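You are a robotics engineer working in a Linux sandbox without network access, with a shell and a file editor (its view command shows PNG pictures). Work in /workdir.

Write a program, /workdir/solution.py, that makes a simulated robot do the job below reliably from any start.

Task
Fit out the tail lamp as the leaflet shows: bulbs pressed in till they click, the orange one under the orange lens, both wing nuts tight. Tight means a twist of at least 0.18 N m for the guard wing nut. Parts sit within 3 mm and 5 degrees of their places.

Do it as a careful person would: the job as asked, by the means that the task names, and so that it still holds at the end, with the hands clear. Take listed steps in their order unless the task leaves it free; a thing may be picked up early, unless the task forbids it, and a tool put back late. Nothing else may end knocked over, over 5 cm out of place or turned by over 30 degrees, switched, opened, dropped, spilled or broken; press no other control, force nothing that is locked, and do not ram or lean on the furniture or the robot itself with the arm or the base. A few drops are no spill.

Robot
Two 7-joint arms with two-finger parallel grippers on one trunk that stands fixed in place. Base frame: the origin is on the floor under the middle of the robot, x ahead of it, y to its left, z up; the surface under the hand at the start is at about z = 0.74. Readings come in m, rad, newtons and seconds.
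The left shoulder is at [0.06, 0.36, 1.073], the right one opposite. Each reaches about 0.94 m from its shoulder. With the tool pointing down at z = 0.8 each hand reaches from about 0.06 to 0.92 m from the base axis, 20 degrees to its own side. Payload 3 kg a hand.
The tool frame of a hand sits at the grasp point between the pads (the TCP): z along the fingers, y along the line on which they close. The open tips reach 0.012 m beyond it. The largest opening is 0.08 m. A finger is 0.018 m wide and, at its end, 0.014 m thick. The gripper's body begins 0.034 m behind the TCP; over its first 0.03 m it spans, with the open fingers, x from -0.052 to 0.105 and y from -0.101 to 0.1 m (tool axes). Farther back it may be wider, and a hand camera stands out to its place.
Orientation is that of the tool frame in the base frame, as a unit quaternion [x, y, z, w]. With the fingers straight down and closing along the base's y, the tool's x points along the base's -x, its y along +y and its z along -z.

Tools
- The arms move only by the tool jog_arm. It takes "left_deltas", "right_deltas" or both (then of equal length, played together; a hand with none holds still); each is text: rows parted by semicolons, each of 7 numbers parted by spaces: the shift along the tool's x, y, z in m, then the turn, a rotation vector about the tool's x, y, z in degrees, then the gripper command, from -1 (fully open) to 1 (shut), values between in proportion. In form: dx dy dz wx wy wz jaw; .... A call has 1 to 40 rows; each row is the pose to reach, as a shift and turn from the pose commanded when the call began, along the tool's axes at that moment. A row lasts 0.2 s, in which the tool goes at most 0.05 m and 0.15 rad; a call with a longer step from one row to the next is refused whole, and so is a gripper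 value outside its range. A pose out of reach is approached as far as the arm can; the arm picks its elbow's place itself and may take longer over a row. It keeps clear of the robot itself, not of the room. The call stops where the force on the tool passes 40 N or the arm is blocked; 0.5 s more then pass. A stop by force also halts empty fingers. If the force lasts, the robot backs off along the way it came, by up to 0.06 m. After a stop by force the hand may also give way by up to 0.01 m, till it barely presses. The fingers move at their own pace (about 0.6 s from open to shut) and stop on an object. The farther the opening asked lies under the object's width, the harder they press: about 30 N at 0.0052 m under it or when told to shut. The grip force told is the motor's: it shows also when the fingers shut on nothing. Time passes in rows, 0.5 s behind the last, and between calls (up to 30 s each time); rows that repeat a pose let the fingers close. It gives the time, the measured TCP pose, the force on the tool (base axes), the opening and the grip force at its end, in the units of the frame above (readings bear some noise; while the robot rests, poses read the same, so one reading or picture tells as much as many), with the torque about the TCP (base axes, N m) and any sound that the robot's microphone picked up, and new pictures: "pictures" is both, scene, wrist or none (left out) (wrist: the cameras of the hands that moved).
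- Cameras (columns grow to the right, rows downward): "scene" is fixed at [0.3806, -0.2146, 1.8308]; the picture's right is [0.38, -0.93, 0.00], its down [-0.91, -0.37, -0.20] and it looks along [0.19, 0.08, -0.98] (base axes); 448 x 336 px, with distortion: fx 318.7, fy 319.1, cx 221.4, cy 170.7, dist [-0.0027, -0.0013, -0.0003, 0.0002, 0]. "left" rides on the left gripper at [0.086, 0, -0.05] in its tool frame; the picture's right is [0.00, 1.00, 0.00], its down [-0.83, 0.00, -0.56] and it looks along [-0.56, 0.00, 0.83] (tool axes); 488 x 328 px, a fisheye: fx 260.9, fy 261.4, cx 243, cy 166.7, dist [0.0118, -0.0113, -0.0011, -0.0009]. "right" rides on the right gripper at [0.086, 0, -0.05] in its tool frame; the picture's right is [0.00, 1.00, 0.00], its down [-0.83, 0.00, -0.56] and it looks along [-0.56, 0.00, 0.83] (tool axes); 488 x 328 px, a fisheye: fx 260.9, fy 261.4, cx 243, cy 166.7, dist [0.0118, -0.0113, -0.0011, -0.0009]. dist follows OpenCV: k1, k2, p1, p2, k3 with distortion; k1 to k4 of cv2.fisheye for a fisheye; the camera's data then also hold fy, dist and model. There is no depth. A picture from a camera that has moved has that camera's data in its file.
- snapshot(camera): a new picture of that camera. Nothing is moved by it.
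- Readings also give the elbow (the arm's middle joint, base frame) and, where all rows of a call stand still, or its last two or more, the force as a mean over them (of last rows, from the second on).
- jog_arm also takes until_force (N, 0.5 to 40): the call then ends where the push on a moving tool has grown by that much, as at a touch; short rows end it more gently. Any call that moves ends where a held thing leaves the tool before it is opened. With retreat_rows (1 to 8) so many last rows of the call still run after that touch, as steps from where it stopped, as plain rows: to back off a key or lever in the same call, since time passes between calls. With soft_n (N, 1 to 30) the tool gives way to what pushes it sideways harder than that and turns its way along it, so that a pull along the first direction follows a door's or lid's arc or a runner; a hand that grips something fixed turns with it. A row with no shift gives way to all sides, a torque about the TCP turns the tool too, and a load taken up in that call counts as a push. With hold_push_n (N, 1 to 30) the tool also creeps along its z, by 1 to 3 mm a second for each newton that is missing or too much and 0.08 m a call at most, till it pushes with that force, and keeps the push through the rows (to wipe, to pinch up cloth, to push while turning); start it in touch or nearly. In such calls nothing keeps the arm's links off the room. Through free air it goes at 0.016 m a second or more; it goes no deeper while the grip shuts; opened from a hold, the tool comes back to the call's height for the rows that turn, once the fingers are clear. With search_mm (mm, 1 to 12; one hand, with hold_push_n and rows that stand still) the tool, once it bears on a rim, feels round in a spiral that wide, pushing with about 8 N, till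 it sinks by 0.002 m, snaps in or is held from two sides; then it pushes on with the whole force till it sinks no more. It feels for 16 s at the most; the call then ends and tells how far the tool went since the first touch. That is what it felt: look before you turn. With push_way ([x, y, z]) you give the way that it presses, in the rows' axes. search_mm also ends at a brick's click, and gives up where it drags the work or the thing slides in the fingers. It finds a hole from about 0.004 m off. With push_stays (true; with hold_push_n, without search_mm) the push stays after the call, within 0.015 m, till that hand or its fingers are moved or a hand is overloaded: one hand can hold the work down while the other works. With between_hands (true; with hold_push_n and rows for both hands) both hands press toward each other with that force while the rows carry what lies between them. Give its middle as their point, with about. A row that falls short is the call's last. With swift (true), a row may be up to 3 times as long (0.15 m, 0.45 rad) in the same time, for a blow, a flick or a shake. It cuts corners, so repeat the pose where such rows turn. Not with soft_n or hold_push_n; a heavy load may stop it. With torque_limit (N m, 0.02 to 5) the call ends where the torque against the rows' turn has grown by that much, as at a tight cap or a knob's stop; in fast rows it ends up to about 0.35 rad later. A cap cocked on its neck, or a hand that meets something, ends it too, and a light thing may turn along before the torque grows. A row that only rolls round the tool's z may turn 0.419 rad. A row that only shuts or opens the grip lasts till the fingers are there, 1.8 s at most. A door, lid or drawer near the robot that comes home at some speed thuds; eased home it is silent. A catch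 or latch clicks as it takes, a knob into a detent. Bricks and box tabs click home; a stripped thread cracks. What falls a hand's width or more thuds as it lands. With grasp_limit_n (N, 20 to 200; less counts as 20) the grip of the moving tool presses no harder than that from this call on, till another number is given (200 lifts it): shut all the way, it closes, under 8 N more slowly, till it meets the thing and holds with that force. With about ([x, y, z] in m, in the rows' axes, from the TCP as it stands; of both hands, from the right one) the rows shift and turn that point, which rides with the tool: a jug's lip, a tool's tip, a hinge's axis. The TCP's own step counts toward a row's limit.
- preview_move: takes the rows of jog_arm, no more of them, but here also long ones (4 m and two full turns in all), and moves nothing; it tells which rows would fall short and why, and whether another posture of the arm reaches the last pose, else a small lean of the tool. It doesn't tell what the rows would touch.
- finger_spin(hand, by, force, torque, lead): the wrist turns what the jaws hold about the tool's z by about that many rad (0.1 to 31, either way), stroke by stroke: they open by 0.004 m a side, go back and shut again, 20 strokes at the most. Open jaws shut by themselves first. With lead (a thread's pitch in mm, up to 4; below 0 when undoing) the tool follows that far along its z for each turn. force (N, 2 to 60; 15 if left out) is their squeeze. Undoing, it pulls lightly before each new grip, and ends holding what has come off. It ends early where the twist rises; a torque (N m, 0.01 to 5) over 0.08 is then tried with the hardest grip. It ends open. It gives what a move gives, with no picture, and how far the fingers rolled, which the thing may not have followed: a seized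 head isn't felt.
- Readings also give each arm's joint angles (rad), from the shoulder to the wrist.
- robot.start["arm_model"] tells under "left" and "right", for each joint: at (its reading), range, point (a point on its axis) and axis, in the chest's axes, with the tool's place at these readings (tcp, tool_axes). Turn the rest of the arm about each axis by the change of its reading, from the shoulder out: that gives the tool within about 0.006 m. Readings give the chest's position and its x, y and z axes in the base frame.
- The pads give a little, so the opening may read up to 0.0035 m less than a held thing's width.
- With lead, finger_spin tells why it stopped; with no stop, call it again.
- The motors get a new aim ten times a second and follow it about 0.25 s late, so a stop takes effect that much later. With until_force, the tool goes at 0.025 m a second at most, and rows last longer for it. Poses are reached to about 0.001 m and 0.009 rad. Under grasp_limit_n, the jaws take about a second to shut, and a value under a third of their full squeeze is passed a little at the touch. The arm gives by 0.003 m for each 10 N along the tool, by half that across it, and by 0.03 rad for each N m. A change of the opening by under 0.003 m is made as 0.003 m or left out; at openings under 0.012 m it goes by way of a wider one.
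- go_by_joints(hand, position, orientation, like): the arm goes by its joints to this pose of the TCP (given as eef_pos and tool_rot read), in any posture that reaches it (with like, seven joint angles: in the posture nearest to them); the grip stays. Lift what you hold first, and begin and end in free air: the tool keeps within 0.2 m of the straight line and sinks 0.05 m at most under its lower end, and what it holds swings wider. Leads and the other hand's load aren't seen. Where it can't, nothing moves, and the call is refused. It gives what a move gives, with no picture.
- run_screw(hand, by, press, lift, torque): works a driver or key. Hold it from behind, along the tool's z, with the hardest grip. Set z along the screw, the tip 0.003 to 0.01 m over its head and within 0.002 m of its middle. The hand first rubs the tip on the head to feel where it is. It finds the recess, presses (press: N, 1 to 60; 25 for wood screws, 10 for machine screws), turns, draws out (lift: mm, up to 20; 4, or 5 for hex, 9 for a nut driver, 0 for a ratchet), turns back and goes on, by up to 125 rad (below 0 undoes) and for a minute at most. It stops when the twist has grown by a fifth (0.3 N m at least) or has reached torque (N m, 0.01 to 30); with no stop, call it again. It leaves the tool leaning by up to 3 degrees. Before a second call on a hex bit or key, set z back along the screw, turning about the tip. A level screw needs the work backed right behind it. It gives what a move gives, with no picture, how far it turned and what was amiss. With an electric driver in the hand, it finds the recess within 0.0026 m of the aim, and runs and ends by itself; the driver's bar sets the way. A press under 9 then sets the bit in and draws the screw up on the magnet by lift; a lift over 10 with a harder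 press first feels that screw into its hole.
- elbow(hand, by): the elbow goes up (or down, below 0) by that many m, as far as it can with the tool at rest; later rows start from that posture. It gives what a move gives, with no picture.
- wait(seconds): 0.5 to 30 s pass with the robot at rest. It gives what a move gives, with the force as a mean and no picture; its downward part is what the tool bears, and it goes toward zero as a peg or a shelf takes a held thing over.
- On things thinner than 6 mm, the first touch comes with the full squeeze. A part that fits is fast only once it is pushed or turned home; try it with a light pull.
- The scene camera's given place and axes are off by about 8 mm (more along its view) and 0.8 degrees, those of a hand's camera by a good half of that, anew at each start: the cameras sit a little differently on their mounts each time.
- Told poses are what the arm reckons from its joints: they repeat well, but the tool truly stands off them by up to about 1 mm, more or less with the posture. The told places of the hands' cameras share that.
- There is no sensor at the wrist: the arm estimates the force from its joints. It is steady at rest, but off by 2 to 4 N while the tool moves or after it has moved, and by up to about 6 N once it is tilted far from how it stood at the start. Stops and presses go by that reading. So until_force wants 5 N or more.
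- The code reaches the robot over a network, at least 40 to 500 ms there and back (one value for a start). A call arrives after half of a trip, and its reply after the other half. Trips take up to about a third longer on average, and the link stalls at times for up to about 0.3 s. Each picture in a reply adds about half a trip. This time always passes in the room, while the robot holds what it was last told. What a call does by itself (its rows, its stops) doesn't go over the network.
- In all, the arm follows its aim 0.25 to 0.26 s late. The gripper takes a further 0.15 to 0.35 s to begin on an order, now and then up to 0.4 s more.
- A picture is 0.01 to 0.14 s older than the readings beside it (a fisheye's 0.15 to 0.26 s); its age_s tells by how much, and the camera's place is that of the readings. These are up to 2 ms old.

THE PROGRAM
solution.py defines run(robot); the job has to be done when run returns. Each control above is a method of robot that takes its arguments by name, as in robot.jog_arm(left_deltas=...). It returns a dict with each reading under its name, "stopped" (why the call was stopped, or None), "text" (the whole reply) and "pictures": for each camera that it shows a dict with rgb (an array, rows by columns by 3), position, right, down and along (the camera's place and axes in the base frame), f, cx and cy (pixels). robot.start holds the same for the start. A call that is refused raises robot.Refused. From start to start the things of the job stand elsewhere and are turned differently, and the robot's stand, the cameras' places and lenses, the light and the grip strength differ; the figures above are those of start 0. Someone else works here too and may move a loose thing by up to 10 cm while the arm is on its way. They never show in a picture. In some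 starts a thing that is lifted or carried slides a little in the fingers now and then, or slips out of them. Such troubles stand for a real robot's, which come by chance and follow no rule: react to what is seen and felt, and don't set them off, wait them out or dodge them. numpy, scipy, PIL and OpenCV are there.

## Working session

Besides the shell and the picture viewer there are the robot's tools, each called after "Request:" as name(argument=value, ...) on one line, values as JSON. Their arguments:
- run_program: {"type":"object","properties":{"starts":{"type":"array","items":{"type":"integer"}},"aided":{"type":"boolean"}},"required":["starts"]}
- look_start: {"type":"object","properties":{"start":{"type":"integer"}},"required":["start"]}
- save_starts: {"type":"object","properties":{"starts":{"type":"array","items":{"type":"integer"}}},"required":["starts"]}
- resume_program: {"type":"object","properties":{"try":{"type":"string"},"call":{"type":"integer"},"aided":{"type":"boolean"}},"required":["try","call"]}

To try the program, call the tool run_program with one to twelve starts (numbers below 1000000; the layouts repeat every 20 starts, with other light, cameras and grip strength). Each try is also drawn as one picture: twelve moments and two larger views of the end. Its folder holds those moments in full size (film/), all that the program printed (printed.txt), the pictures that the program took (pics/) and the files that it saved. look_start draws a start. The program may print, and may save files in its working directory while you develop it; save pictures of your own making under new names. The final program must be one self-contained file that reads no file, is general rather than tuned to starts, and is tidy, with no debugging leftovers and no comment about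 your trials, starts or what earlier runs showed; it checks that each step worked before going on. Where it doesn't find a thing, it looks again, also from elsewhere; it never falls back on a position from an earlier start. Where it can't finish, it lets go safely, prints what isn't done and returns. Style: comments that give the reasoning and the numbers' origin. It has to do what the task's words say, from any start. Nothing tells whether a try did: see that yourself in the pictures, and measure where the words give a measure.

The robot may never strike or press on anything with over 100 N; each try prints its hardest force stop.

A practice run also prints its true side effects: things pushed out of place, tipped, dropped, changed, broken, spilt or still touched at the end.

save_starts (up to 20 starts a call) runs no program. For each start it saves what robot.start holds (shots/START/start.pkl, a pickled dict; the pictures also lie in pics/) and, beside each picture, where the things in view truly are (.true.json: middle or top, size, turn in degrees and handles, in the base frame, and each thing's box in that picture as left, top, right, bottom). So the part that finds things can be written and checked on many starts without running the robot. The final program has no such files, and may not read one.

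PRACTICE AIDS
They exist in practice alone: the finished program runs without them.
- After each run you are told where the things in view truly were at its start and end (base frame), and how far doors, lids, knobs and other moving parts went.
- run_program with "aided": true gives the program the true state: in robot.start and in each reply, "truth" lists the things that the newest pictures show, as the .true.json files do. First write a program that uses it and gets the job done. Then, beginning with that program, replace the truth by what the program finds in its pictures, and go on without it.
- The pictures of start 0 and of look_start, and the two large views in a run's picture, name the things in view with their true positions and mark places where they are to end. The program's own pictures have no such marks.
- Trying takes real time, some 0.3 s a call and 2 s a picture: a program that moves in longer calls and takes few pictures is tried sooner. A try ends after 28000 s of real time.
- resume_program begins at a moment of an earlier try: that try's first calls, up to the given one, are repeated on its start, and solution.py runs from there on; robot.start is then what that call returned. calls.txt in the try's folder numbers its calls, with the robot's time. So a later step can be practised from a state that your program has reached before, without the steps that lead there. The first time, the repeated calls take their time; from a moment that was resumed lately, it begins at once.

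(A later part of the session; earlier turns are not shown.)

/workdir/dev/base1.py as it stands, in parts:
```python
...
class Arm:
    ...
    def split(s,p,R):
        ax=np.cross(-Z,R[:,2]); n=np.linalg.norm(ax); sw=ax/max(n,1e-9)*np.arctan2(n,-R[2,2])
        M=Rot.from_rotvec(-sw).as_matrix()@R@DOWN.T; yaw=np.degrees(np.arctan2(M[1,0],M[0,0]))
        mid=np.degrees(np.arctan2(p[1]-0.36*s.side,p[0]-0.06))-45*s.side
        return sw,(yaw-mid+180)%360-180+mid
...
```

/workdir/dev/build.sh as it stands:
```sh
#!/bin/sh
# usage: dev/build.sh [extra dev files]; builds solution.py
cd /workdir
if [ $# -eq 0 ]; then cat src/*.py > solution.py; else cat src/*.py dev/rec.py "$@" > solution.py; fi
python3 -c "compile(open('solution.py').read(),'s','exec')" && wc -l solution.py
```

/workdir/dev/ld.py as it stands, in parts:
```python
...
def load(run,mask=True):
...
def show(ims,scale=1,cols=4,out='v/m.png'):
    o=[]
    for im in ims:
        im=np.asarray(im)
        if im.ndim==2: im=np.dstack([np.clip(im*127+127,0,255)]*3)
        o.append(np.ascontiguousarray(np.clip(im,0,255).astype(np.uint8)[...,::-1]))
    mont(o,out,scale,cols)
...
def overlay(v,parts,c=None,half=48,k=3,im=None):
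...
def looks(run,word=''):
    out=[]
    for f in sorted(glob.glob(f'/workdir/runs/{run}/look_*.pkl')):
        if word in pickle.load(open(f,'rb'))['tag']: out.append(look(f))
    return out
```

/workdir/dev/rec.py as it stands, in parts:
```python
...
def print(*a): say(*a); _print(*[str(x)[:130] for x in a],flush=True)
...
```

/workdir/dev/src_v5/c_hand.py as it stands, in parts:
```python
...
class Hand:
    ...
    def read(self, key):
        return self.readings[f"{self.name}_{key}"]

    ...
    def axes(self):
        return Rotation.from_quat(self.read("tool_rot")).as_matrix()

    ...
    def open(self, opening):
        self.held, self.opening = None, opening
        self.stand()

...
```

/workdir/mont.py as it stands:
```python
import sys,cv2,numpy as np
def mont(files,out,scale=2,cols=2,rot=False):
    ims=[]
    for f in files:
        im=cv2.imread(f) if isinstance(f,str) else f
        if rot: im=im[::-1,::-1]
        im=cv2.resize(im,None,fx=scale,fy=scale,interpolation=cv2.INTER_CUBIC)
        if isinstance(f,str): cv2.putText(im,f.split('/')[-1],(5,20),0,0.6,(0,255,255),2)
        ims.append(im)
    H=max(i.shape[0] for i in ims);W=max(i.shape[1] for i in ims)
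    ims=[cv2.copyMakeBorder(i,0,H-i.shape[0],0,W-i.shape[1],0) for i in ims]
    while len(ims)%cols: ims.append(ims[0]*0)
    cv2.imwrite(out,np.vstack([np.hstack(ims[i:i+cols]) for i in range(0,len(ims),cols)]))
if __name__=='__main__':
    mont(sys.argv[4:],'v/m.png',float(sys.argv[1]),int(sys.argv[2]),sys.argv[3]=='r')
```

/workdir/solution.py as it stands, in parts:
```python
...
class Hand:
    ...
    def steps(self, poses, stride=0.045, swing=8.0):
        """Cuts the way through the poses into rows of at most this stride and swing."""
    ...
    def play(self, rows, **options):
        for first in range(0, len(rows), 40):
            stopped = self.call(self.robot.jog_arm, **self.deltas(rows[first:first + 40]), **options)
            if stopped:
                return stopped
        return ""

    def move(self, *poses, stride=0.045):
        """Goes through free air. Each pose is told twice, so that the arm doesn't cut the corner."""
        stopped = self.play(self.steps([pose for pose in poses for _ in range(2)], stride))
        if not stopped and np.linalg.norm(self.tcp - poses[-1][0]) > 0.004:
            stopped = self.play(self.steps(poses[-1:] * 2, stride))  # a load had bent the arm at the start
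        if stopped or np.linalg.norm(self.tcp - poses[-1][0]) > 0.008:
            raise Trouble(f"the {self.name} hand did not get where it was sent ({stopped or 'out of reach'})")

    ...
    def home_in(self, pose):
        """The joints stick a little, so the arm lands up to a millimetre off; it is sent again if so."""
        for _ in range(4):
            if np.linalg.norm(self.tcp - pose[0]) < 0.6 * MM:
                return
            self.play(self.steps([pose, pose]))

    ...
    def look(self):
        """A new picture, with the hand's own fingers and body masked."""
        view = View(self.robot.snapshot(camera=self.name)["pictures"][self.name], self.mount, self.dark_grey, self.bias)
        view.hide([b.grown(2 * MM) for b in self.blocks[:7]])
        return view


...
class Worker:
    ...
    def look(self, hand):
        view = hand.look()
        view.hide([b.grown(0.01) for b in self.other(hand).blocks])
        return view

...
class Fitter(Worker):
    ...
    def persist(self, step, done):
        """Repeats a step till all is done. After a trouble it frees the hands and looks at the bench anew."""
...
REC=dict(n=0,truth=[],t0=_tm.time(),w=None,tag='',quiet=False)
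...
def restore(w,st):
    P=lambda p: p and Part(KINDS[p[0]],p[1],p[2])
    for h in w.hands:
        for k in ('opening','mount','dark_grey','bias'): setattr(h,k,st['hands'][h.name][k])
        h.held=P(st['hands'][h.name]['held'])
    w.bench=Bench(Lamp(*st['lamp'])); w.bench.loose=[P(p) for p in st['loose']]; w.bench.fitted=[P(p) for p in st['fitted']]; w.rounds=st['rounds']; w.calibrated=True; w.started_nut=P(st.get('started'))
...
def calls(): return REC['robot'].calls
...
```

```bash
cd /workdir && cat > t25.py <<'E'
exec(open('dev/ld.py').read())
es=looks('028_start36','measure_blade')
ims=[]
for e in es[:5]:
    o=e['o']; print(e['file'][-8:-4],[ (t['name'],np.round((np.array(t['centre'])-o.tcp)@o.axes*1000,1),t['tilt'],t['yaw']) for t in e['truth'] if 'bulb' in t['name'] and t['centre'][2]>0.9])
    ims.append(overlay(e['view'],[],o.tcp+0.03*o.axes[:,2],60,2))
show(ims,1,5)
E
python3 t25.py
```

```text
0061 [('clear bulb', array([ 0.2,  0.3, 16.4]), 45, 62.0)]
0064 [('clear bulb', array([ 0. , -0.2, 16.8]), 45, -106.0)]
0067 [('clear bulb', array([-0.3,  0.2, 16.4]), 45, 73.0)]
0168 [('orange bulb', array([-0.1,  0.1, 17.3]), 45, 108.0)]
0171 [('orange bulb', array([-0.4, -0.4, 17.4]), 45, -72.0)]
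```

View /workdir/v/m.png

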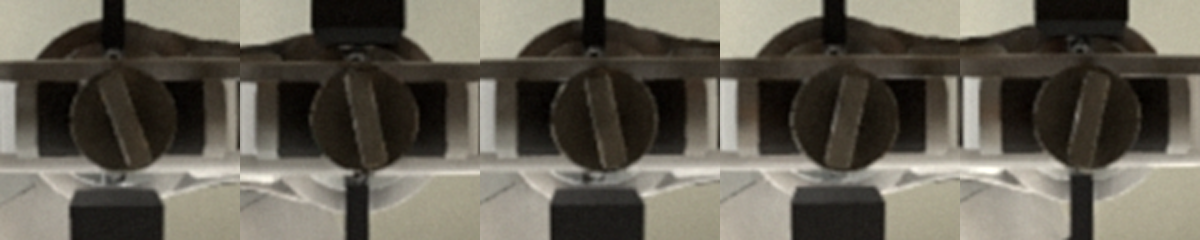

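```bash
cd /workdir && cat > t26.py <<'E'
import re,glob,numpy as np
num=lambda s:np.array(re.findall(r'-?\d+\.?\d*',s),float)
for f in sorted(glob.glob('runs/02[2348]_*/log.txt')):
    L=open(f).read().split('\n'); out=[]
    for i,l in enumerate(L):
        if 'lowered right' in l and '0.8131' in l or ('lowered right' in l and 'blade' in L[i-1]):
            o=num(l[l.index('over'):l.index(' at')]); at=num(l[l.index(' at'):]); b=num(L[i-1][13:])[0] if 'blade' in L[i-1] else -1
            s='b%d err(%.1f,%.1f) %.1f'%(b,o[1],o[2],o[0])
            j=i+1
            if 'push' in L[j]: p=num(L[j][L[j].index('tcp'):L[j].index('F')]); s+=' SEARCH%s'%np.round((p-at)*1000,1); j+=1
            for k in range(j,j+3):
                if 'pressed' in L[k]: p=num(L[k][13:L[k].index('F')]); s+=' end(%.1f,%.1f)'%tuple((p-at)[:2]*1000); break
            out.append(s)
    print(f[5:-8],' | '.join(out))
E
python3 t26.py; grep -h -A1 "pick.*guard" runs/028_*/log.txt | grep shut | cut -c1-60 | head -5
```

```text
022_start0 b55 err(-0.7,0.3) -5.9 SEARCH[-0.1 -1.3 -8. ] | b13 err(0.2,-0.2) -6.2 SEARCH[-0.5 -2.  -9.4]
022_start1 b0 err(-0.4,0.4) -5.8 SEARCH[ 0.5  0.4 -8.7] | b-1 err(0.6,0.7) 28.4 SEARCH[ 1.1 -2.3 28.1] | b177 err(0.4,-0.2) 12.1 SEARCH[ 3.5 -0.7 12. ] | b169 err(-0.1,0.3) 12.0 SEARCH[ 2.7  0.2 11.7]
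022_start2 b14 err(-0.0,-0.0) -0.6 SEARCH[ 1.7  2.8 -3.7]
022_start4 b0 err(0.0,0.4) -6.1 SEARCH[ 1.2  1.9 -8.9] | b15 err(0.4,0.6) -6.4 SEARCH[-0.6 -0.5 -8.7] | b-1 err(2.9,0.4) 29.4 SEARCH[ 2.  -2.7 29.4]
022_start7 b11 err(-0.3,0.3) -6.4 | b10 err(0.5,0.3) -5.3
022_start9 b169 err(-0.0,-0.1) -5.4 SEARCH[-0.6  1.4 -8.9] | b169 err(-0.3,0.4) -5.8 SEARCH[-0.9  1.1 -8.8]
023_start0 
024_start0 b9 err(-0.0,-0.2) -7.4 end(0.3,-0.7) | b56 err(0.2,-0.5) -7.6 end(0.4,-0.8) | b11 err(0.3,-0.1) -7.8 end(0.5,-0.5) | b162 err(0.4,-0.2) -7.5 end(0.6,-0.6)
024_start1 b0 err(-0.2,0.1) -7.1 end(-0.1,0.5) | b0 err(0.1,0.1) -7.3 end(-0.2,0.1) | b177 err(-0.3,0.5) -8.0 end(-0.1,1.5) | b10 err(-0.0,0.1) -7.4 end(0.0,0.6)
024_start12 
024_start17 b100 err(-0.2,-0.1) -7.9 end(0.2,-0.4) | b169 err(0.1,0.1) -8.1 end(-0.1,-0.1)
024_start5 b0 err(0.1,0.0) -7.7 end(-0.1,0.4) | b94 err(0.3,0.1) -8.3 end(0.3,0.0) | b169 err(0.0,0.6) -8.1 end(0.3,0.5)
024_start9 b169 err(0.2,0.3) -1.7 SEARCH[-0.1  0.4 -8.4] end(-0.9,0.5) | b168 err(-0.4,-0.2) -3.4 end(-0.3,0.0) | b84 err(-0.2,0.0) -7.6 end(0.3,-0.3) | b5 err(0.4,0.3) -7.6 end(0.2,-0.3)
028_start28 b0 err(-0.1,0.2) -7.4 end(0.1,0.3) | b167 err(-0.2,-0.2) -8.1 end(0.1,-0.1) | b11 err(-0.1,0.0) -7.6 end(-0.1,0.3) | b169 err(0.2,0.2) -7.5 end(0.6,0.5)
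028_start29 b168 err(0.3,-0.7) 0.9 SEARCH[ 0.1  0.4 -6.3] end(0.5,1.5) | b169 err(0.6,0.2) -8.0 end(0.4,0.4) | b11 err(0.1,0.0) -8.1 end(0.5,0.4) | b34 err(0.4,-0.1) -7.4 end(0.5,0.2)
028_start32 b1 err(0.1,0.6) -7.7 end(0.5,0.2) | b12 err(0.3,0.4) -8.0 end(0.5,0.2) | b162 err(0.5,-0.2) -6.4 end(0.8,0.8) | b34 err(0.4,-0.1) -8.5 end(0.6,0.2)
028_start33 b35 err(0.1,-0.3) -7.2 end(0.0,-0.2) | b123 err(0.1,-0.6) -7.5 end(0.2,0.3) | b28 err(-0.1,0.0) -7.8 end(-0.2,0.1) | b13 err(0.1,0.2) -7.8 end(0.4,0.0)
028_start36 b12 err(-0.3,0.8) 1.4 SEARCH[-3.1  3.9 -3.2] end(-3.8,9.1) | b167 err(0.1,0.1) -7.2 end(0.7,-0.1) | b169 err(-1.0,0.4) 14.1 SEARCH[-9.6 -1.9  3.8] | b168 err(0.8,0.2) 18.1 SEARCH[-1.1 -7.  10.4] | b168 err(0.7,-0.5) 16.8 SEARCH[ 1.9 -7.3 10.6] | b11 err(-0.1,0.3) 17.7 SEARCH[-0.3 -5.4 -5.2] end(0.3,-4.8) | b94 err(-0.3,-0.3) -7.7 end(0.4,0.1)
028_start37 b101 err(-0.5,0.2) -1.8 SEARCH[-0.8 -0.2 -8.1] end(-0.3,0.0) | b9 err(-0.3,-0.1) -7.8 end(-0.4,-0.5) | b10 err(-0.7,0.1) -2.0 SEARCH[-1.2 -0.4 -8.5] end(-1.4,-0.2) | b169 err(0.5,-0.4) -7.5 end(0.5,-0.1)
[  822 1062]     shut left 0.015 43.1 z 0.7911 F [0.9, 0.8, 
[  880 1108]     shut right 0.0138 43.2 z 0.7788 F [-0.5, -0
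[  774 1040]     shut right 0.015 24.8 z 0.7912 F [-1.4, -1.
[  807 1074]     shut left 0.0138 25.2 z 0.7790 F [-0.6, 0.9
[  704  916]     shut right 0.0159 35.3 z 0.7907 F [1.6, 2.5
```

```bash
cd /workdir && awk -F'[][]' '{split($2,a," "); if (a[1]>=930 && a[1]<=1112) print}' runs/028_start36/log.txt | grep -v push | cut -c1-190; awk '$1>=572 && $1<=580 || $1>=628 && $1<=637' runs/028_start36/joints.txt | cut -c1-110
```

```text
[  934 1744]   inspect right ['bowl at [ 0.6349 -0.2791  0.763 ] tilt 0 m0.69 | err [-0.1 -0.1  0. ] true tilt 0 yaw -90.0']
[  934 1744]   pick right bowl call 570 tcp [ 0.6349 -0.2791  0.778 ] lean 0 open 70 w 57 cost 0.0 feel 0
[  942 1752]     shut right 0.0566 25.2 z 0.7777 F [-0.3, -0.7, 3.0]
[  948 1760]     hold moved [ 2.2  0.5 -0.8] 0.5 deg bowl at [0.5527 0.0098 0.8297] tilt 1 m0.49 | err [-1.3 -1.2  0.7] true tilt 0 yaw -91.0
[  953 1778]    stopped: stopped in row 2 (right hand): the force on the tool passed its limit at 42 N (the readings are from after the stop); the commanded pose is now the me call 586
[  957 1792]     lowered right over 19.4 xy err [1.  0.1] at [0.5529 0.0134 0.8037]
[ 1007 2040] Trouble: the bowl stays 20 mm over its seat.
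[ 1007 2040] RECOVER call 592
[ 1009 2043]   lay_down right bowl lean False call 593
[ 1019 2056]     lowered right over -1.6 xy err [0.2 0.3] at [ 0.4235 -0.1091  0.7659]
[ 1040 2074] survey missing [('clear bulb', 1)] call 619
[ 1040 2074] == set_in bowl call 619
[ 1050 2082]   inspect right ['bowl at [ 0.4237 -0.1097  0.751 ] tilt 0 m0.66 | err [-0.3  0.3  0. ] true tilt 0 yaw -95.0']
[ 1050 2083]   pick right bowl call 624 tcp [ 0.4237 -0.1097  0.766 ] lean 0 open 70 w 57 cost 0.0 feel 0
[ 1061 2090]     shut right 0.0563 25.1 z 0.7652 F [-1.7, 0.3, 1.7]
[ 1067 2097]     hold moved [2.6 0.3 3.6] 0.2 deg bowl at [0.5508 0.0116 0.8278] tilt 0 m0.70 | err [-2.2 -1.4  1.8] true tilt 0 yaw -86.0
[ 1067 2100]    stopped: stopped in row 2 (right hand): the held thing left the tool; the commanded pose is now the measured one call 636
[ 1068 2100] Trouble: the bowl slipped out of the right hand.
[ 1068 2100] RECOVER call 636
[ 1086 2117] survey missing [('bowl', 1), ('clear bulb', 1)] call 654
[ 1086 2117] == set_in bowl call 654
[ 1094 2123]   inspect left ['bowl at [0.4243 0.0124 0.751 ] tilt 0 m0.78 | err [ 1.3  1.4 -0. ] true tilt 0 yaw -140.0']
[ 1094 2123]   pick left bowl call 658 tcp [0.4243 0.0124 0.766 ] lean 0 open 70 w 57 cost 0.0 feel 0
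[ 1104 2131]     shut left 0.057 24.5 z 0.7663 F [1.0, -0.7, -0.3]
[ 1109 2142]     hold moved [-0.6 -0.3 -2.2] 34.8 deg bowl at [0.5527 0.012  0.8314] tilt 35 m0.32 | err [-1.3  2.  -0.6] true tilt 41 yaw -142.0
572 938 r 99 [ 0.635 -0.279  0.818] j [  7.  29.   1. 120.  -1.  31. -66.] el [ 0.28 -0.33  1.31] []
574 941 r 13 [ 0.635 -0.279  0.778] j [  7.  34.   1. 119.  -1.  27. -66.] el [ 0.3  -0.33  1.29] []
575 942 r 1 [ 0.635 -0.278  0.778] j [  7.  34.   1. 119.  -1.  27. -66.] el [ 0.3  -0.33  1.29] []
576 944 r 3 [ 0.636 -0.279  0.808] j [  7.  30.   1. 120.  -1.  30. -67.] el [ 0.29 -0.33  1.31] []
577 945 r 3 [ 0.635 -0.279  0.868] j [  6.  23.   2. 121.  -1.  37. -67.] el [ 0.26 -0.34  1.33] []
578 947 r 99 [0.552 0.015 0.868] j [ 36.  28.   1. 112.  -1.  40. -37.] el [ 0.24 -0.23  1.32] []
579 948 r 2 [0.554 0.012 0.844] j [ 36.  30.   1. 112.  -1.  37. -37.] el [ 0.24 -0.22  1.3 ] []
629 1060 r 13 [ 0.424 -0.109  0.765] j [ 35.  23.  -0. 146.   1.  11.   4.] el [ 0.22 -0.25  1.33] []
630 1061 r 1 [ 0.424 -0.109  0.765] j [ 35.  23.  -0. 146.   1.  11.   4.] el [ 0.22 -0.25  1.33] []
631 1062 r 3 [ 0.424 -0.109  0.796] j [ 35.  17.  -1. 147.   0.  16.   4.] el [ 0.2  -0.26  1.35] []
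632 1064 r 3 [ 0.423 -0.11   0.856] j [ 35.   7.  -0. 149.   0.  25.   5.] el [ 0.16 -0.29  1.38] []
633 1066 r 99 [0.553 0.013 0.856] j [ 37.  29.   0. 112.   0.  39.  -2.] el [ 0.24 -0.22  1.31] []
634 1067 r 2 [0.553 0.013 0.846] j [ 37.  30.   0. 112.   0.  38.  -1.] el [ 0.24 -0.22  1.3 ] []
636 1068 r 2 [0.553 0.013 0.867] j [ 37.  28.   0. 112.  -0.  40.  -1.] el [ 0.24 -0.23  1.31] []
637 1069 r 1 [0.553 0.013 0.867] j [ 37.  28.   0. 112.  -0.  40.  -1.] el [ 0.24 -0.23  1.31] []
```

```bash
cd /workdir && ls runs/028_start36/look_00[67]* && awk '$1>=66 && $1<=73' runs/028_start36/joints.txt | cut -c1-100 && cat > dev/res.py <<'E'
# usage: python3 dev/res.py run statecall 'body' [resume call]  -> solution.py that resumes there
import sys,pickle,subprocess,glob
run,n,body=sys.argv[1],int(sys.argv[2]),sys.argv[3]
if body.endswith('.py'): body=open(body).read()
f=glob.glob(f'runs/{run}/state_{n:04d}.pkl')
st=pickle.load(open(f[0],'rb')) if f else pickle.load(open(f'runs/{run}/look_{n:04d}.pkl','rb'))['state']
s0=int(run.split('start')[1]); S=pickle.load(open(f'shots/{s0%20}/start.pkl','rb'))
call=int(sys.argv[4]) if len(sys.argv)>4 else n
open('dev/_r.py','w').write(f'''
MOST_TROUBLES=3
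@guarded
def run(robot):
    robot.start.setdefault('arm_model',_pk.loads({pickle.dumps(S['arm_model'])!r}))
    f=Fitter(robot); restore(f,_pk.loads({pickle.dumps(st)!r})); REC['robot'].calls={call}
    stage=lambda step,*kinds: f.persist(step,lambda: not any(map(f.unfitted,kinds)))
    def truth(word,cam='scene'):
        o=robot.snapshot(camera=cam); REC['robot'].calls+=1
        return o['time'],[(t['centre'],t['tilt'],t['yaw']) for t in o['truth'] if word in t['name']]
'''+''.join('    '+l+'\n' for l in body.split('\n'))+"    print('END',calls())\n")
subprocess.run(['dev/build.sh','dev/_r.py']); print('resume at',call)
E
cat > b.py <<'E'
h=f.right
def bulb():
    f.look(h); t=[t for t in REC['truth'] if 'bulb' in t['name'] and abs(t['centre'][1]-0.0125)<0.03 and t['centre'][0]>0.53]
    print('tcp',h.tcp,'F',h.read('contact_force'),[(x['centre'],x['tilt'],x['yaw']) for x in t])
bulb()
p=np.array([0.5528,0.0125,0.8131])
h.move((p+0.004*Z,h.axes)); h.home_in((p+0.004*Z,h.axes)); bulb()
h.play(h.steps([(p-0.008*Z,h.axes)],0.001),until_force=6); bulb()
E
python3 dev/res.py 028_start36 67 b.py 72
```

```text
runs/028_start36/look_0061.pkl
runs/028_start36/look_0064.pkl
runs/028_start36/look_0067.pkl
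66 101 r 1 [ 0.443 -0.014  0.974] j [  29.   -2.    8.  142.   77.   36. -118.] el [ 0.12 -0.32  1.3
68 103 l 3 [0.442 0.12  1.   ] j [  18.   10.  -14.  149.   98.  101. -159.] el [0.2  0.34 1.37] []
69 108 l 99 [0.419 0.379 1.   ] j [ -3. -28.   0. 158.   0.  50.  -3.] el [-0.02  0.35  1.39] []
70 110 r 99 [0.553 0.012 0.848] j [ 36.  30.   1. 112.  -0.  38. -65.] el [ 0.24 -0.22  1.31] []
71 111 r 2 [0.553 0.012 0.832] j [ 36.  32.   1. 112.  -1.  36. -65.] el [ 0.25 -0.22  1.3 ] []
72 112 r 2 [0.553 0.012 0.834] j [ 36.  31.   1. 112.  -1.  37. -65.] el [ 0.25 -0.22  1.3 ] []
73 115 r 12 [0.552 0.013 0.814] j [ 36.  34.   1. 112.  -1.  35. -64.] el [ 0.26 -0.21  1.29] []
1798 solution.py
resume at 72
```

Request:
resume_program(try="028_start36", call=72, aided=true)

```text
start 36: the program ran to its end; ended at 117 s after 6 calls; force stops 0; side effects: lamp bulb1 is still touched; picture: runs/029_start36/film.png
truly, at the start (base frame, m): lamp guard middle [0.77, -0.03, 0.771], turned -90.0 degrees; reflector bowl middle [0.519, -0.28, 0.763], turned -165.0 degrees; orange lens middle [0.665, -0.08, 0.767], turned -90.0 degrees; reflector bowl middle [0.478, -0.421, 0.758], turned 165.0 degrees; red lens middle [0.665, 0.12, 0.767], turned -90.0 degrees; reflector bowl middle [0.635, -0.28, 0.763], turned -90.0 degrees; red lens middle [0.665, -0.18, 0.767], turned -90.0 degrees; reflector bowl middle [0.67, -0.37, 0.763], turned -157.0 degrees; white lens middle [0.665, 0.02, 0.767], turned -90.0 degrees; orange bulb middle [0.458, 0.165, 0.75], turned 54.0 degrees; clear bulb middle [0.535, 0.329, 0.762], turned -94.0 degrees; clear bulb middle [0.574, 0.234, 0.762], turned -26.0 degrees; clear bulb middle [0.478, 0.241, 0.75], turned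 120.0 degrees; guard wing nut middle [0.618, 0.379, 0.749], turned -72.0 degrees; guard wing nut middle [0.785, 0.256, 0.759], turned 49.0 degrees; tail lamp housing middle [0.549, -0.024, 0.782], turned -90.0 degrees
truly, at the end (base frame, m): lamp guard middle [0.77, -0.03, 0.771], turned -90.0 degrees; reflector bowl middle [0.519, -0.28, 0.763], turned -165.0 degrees; orange lens middle [0.665, -0.08, 0.767], turned -90.0 degrees; red lens middle [0.665, 0.12, 0.767], turned -90.0 degrees; reflector bowl middle [0.635, -0.28, 0.763], turned -90.0 degrees; red lens middle [0.665, -0.18, 0.767], turned -90.0 degrees; reflector bowl middle [0.67, -0.37, 0.763], turned -157.0 degrees; white lens middle [0.665, 0.02, 0.767], turned -90.0 degrees; orange bulb middle [0.458, 0.165, 0.75], turned 54.0 degrees; clear bulb middle [0.553, 0.013, 0.794], turned 91.0 degrees; clear bulb middle [0.574, 0.234, 0.762], turned -26.0 degrees; clear bulb middle [0.478, 0.241, 0.75], turned 120.0 degrees; guard wing nut middle [0.618, 0.379, 0.749], turned -72.0 degrees; guard wing nut middle [0.785, 0.256, 0.759], turned 49.0 degrees; tail lamp housing middle [0.549, -0.024, 0.782], turned -90.0 degrees; tail lamp job board middle [0.655, -0.03, 0.751], turned -90.0 degrees
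tcp [0.5529 0.0126 0.8335] F [-2.0, -0.4, 1.7] [([0.553, 0.011, 0.815], 3, 91.0)]
tcp [0.553  0.0128 0.8169] F [-0.5, -1.6, 1.3] [([0.553, 0.011, 0.798], 3, 91.0)]
tcp [0.5525 0.014  0.8127] F [-0.1, -0.8, 0.9] [([0.553, 0.013, 0.794], 2, 91.0)]
END 78
```

```bash
cd /workdir && ls && wc -l src/*.py && cat src/a_base.py src/ba_view.py
```

```text
b.py
cal0.py
crops.py
dev
e.py
fix0.pkl
lp.py
m0.py
m1.py
m1.txt
m2.py
m2.txt
m3.py
m4.py
mont.py
pics
runs
shots
solution.py
src
start0
t1.py
t10.py
t11.py
t12.py
t13.py
t14.py
t15.py
t16.py
t17.py
t2.py
t20.py
t21.py
t22.py
t23.py
t24.py
t25.py
t26.py
t3.py
t4.py
t5.py
t6.py
t7.py
t8.py
t9.py
truth.py
v
  137 src/a_base.py
  102 src/ba_view.py
  240 src/bb_parts.py
  243 src/c_hand.py
   93 src/d_lamp.py
  137 src/e_bench.py
  145 src/f_grasps.py
  254 src/g_worker.py
  318 src/h_steps.py
   13 src/z_run.py
 1682 total
"""Fit out the tail lamp in the leaflet's order: bulbs, reflector bowls, lenses, guard, wing nuts."""
from contextlib import suppress
from dataclasses import dataclass
from functools import cached_property, lru_cache
from itertools import chain, islice, product

import cv2
import numpy as np
from scipy.optimize import least_squares
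from scipy.spatial.transform import Rotation

# ------------------------------------------------------------------------------------------------
# Geometry. Lengths are in metres and angles in degrees.
# ------------------------------------------------------------------------------------------------

MM = 0.001
X, Y, Z = np.eye(3)
DOWN = np.diag([-1.0, 1.0, -1.0])  # fingers straight down, camera on the robot's side


def unit(v):
    return np.asarray(v, float) / max(np.linalg.norm(v), 1e-12)


def turn(axis, degrees):
    return Rotation.from_rotvec(np.radians(degrees) * unit(axis)).as_matrix()


def way(degrees):
    """The level direction with this bearing."""
    return turn(Z, degrees)[:, 0]


def bearing(v):
    return np.degrees(np.arctan2(v[1], v[0]))


def angle_between(a, b):
    return np.degrees(np.arccos(np.clip(unit(a) @ unit(b), -1, 1)))


def wrap(degrees, period=360):
    return (degrees + period / 2) % period - period / 2


def frame(x, z):
    """The axes whose z is as given and whose x lies nearest to the one given."""
    z = unit(z)
    x = unit(x - z * (x @ z))
    return np.column_stack([x, np.cross(z, x), z])


def tool(yaw, lean=0.0, toward=0.0):
    """DOWN turned by yaw, then leant so that the fingers point that far toward a bearing."""
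    return turn(way(toward - 90), lean) @ turn(Z, yaw) @ DOWN


def level_distance(a, b):
    return np.hypot(a[0] - b[0], a[1] - b[1])


def across(v, line):
    """How far v reaches square to the line."""
    return np.linalg.norm(np.cross(v, unit(line)))


def at_height(point, z):
    return np.array([point[0], point[1], z])


@dataclass(eq=False)
class Block:
    """A box whose edges along its own z are rounded; fully rounded, it is a cylinder."""
    centre: np.ndarray
    axes: np.ndarray
    half: np.ndarray
    rounding: float = 0.0

    def placed(self, origin, axes):
        return Block(origin + axes @ self.centre, axes @ self.axes, self.half, self.rounding)

    def grown(self, margin):
        return Block(self.centre, self.axes, self.half + margin, self.rounding)

    def distance(self, points):
        """From the points to the block; below 0 inside it."""
        q = np.abs((points - self.centre) @ self.axes) - self.half
        x, y = q[..., 0] + self.rounding, q[..., 1] + self.rounding
        side = np.hypot(np.maximum(x, 0), np.maximum(y, 0)) + np.minimum(np.maximum(x, y), 0) - self.rounding
        end = q[..., 2]
        return np.hypot(np.maximum(side, 0), np.maximum(end, 0)) + np.minimum(np.maximum(side, end), 0)

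    def crossed(self, origin, rays):
        """Which of the rays (3 by n) from the origin meet the box."""
        start = (origin - self.centre) @ self.axes
        rate = 1 / (self.axes.T.astype(np.float32) @ rays + 1e-12)
        middle = rate * -start[:, None].astype(np.float32)
        spread = np.abs(rate) * self.half[:, None].astype(np.float32)
        return np.maximum((middle - spread).max(0), 0) < (middle + spread).min(0)

    def skin(self, step):
        """Points all over the surface, about a step apart."""
        lines = [np.linspace(-h, h, int(np.ceil(2 * h / step)) + 1) for h in self.half]
        local = np.stack(np.meshgrid(*lines), -1).reshape(-1, 3)
        local = local[np.isclose(np.abs(local), self.half).any(1)]
        core = np.clip(local[:, :2], self.rounding - self.half[:2], self.half[:2] - self.rounding)
        out = local[:, :2] - core
        local[:, :2] = core + out * np.minimum(1, self.rounding / (np.hypot(*out.T) + 1e-12))[:, None]
        return self.centre + local @ self.axes.T


def block(xs, ys, zs, rounding=0):
    """A block from its bounds in mm."""
    bounds = np.array([xs, ys, zs]) * MM
    return Block(bounds.mean(1), np.eye(3), np.ptp(bounds, axis=1) / 2, rounding * MM)


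def distances(points, blocks, cap):
    """From each point to the nearest block, up to the cap."""
    flat = points.reshape(-1, 3)
    nearest = np.full(len(flat), cap)
    for b in blocks:
        bound, near = np.abs(b.axes) @ b.half + cap, np.arange(len(flat))
        for axis in (2, 1, 0):
            near = near[np.abs(flat[near, axis] - b.centre[axis]) < bound[axis]]
        nearest[near] = np.minimum(nearest[near], b.distance(flat[near]))
    return nearest.reshape(points.shape[:-1])


class Trouble(Exception):
    """One attempt at a step went wrong; the step looks again and may be tried anew."""


class Refusal(Trouble):
    """The robot would not make a move, and stands as before."""


# ------------------------------------------------------------------------------------------------
# Pictures
# ------------------------------------------------------------------------------------------------

CAMERA_AT = np.array([0.086, 0.0, -0.05])  # place and line of sight of a hand camera, tool axes
CAMERA_ALONG = np.array([-0.5625, 0.0, 0.8268])


class View:
    """A fisheye picture of a hand's camera, with that camera's calibration applied."""

    def __init__(self, picture, mount, dark_grey, bias):
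        self.rgb = picture["rgb"].astype(np.float32)
        self.focal = np.array([picture["f"], picture["fy"]])
        self.centre = np.array([picture["cx"], picture["cy"]])
        self.bend = np.append(picture["dist"][::-1], 1.0)
        self.told_place = picture["position"] - bias
        told = np.column_stack([picture["right"], picture["down"], picture["along"]])
        self.told_axes = Rotation.from_matrix(told).as_matrix()
        self.hidden = np.zeros(self.rgb.shape[:2], np.uint8)  # 1 where something else is in the way
        self.calibrate(mount, dark_grey)

    def calibrate(self, mount, dark_grey):
        """`mount` corrects the camera's told place (shift, turn); `dark_grey` is the housing's colour."""
        self.place = self.told_place + self.told_axes @ mount[:3]
        self.axes = self.told_axes @ Rotation.from_rotvec(mount[3:]).as_matrix()
        self.dark_grey, self.maps = dark_grey, {}

    def pixels(self, points):
        q = (np.asarray(points) - self.place) @ self.axes
        off_axis = np.hypot(q[..., 0], q[..., 1]) + 1e-12
        theta = np.arctan2(off_axis, q[..., 2])
        bent = theta * np.polyval(self.bend, np.minimum(theta * theta, 1.7))
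        return q[..., :2] * (bent / off_axis)[..., None] * self.focal + self.centre

    def sample(self, image, points):
        """The image's values at a 2-D array of points in space; 0 outside the picture."""
        return lookup(image, self.pixels(points))

    @cached_property
    def rays(self):
        """The line of sight of every pixel in the camera's axes, 3 by n."""
        rows, columns = np.indices(self.hidden.shape).reshape(2, -1)
        m = (np.column_stack([columns, rows]) - self.centre) / self.focal
        theta = bent = np.hypot(*m.T) + 1e-12
        for _ in range(3):
            theta = bent / np.polyval(self.bend, theta * theta)
        return np.vstack([m.T * np.sin(theta) / bent, np.cos(theta)]).astype(np.float32)

    def hide(self, blocks):
        for b in blocks:
            in_view = b.placed(-self.place @ self.axes, self.axes.T)
            self.hidden |= in_view.crossed(np.zeros(3), self.rays).reshape(self.hidden.shape)

    def unlikeness(self, colour):
        """How far each pixel is from a colour: about 0 on the part, over 2 on the wood round it.

        Colours are log ratios, with the housing as 0. In `warm` (red over blue) grey things lie
        within 0.1 of 0, the table at 0.2 to 0.45, the board near 0.5 and orange plastic over 1.
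        """
        if colour not in self.maps:
            smooth = cv2.GaussianBlur(self.rgb, (0, 0), 0.6)
            r, g, b = np.log(smooth / self.dark_grey + 0.06).astype(np.float32).transpose(2, 0, 1)
            warm = r - b
            grey = excess(warm, 0.04, 0.1) + excess(0.55, b, 0.2)
            orange = excess(1.25, warm, 0.28) + excess(r - g, 0.62, 0.1) + excess(0.9, r, 0.3)
            glint = excess(230, smooth.min(2), 20)  # burnt out, so without a colour
            self.maps[colour] = np.minimum(6, {
                "not wood": excess(warm, 0.04, 0.1),
                "grey": grey,
                "white": excess(warm, 0.04, 0.1) + excess(0.75, b, 0.2),
                "orange": orange,
                "orange and grey": cv2.morphologyEx(np.minimum(grey, orange), cv2.MORPH_OPEN, np.ones((3, 3))),
                "mirror": excess(warm, 0.08, 0.1) + excess(0.4, b, 0.4),
                "red": excess(0.9, r - g, 0.2),
                "brass": np.minimum(excess(0.35, (g - b) - 2 * (r - g), 0.12), glint),
            }[colour])
        return self.maps[colour]

    def likeness(self, colour):
        """+1 where a pixel has this colour, -1 where it hasn't, 0 where the view is blocked."""
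        return np.clip(1.4 - self.unlikeness(colour), -1, 1) * (self.hidden == 0)


def excess(value, bound, scale):
    return np.maximum(value - bound, 0) / scale


def lookup(image, pixels):
    if pixels.size == 0:
        return np.zeros(pixels.shape[:-1], image.dtype)
    pixels = pixels.astype(np.float32)
    return cv2.remap(image, pixels[..., 0], pixels[..., 1], cv2.INTER_LINEAR)


def grid(centre, half_x, half_y, step):
    """A level lattice of points: rows run along x and columns along y."""
    gx, gy = np.meshgrid(np.arange(-half_x, half_x + 1e-9, step),
                         np.arange(-half_y, half_y + 1e-9, step), indexing="ij")
    return np.stack([gx, gy, 0 * gx], -1) + centre
```

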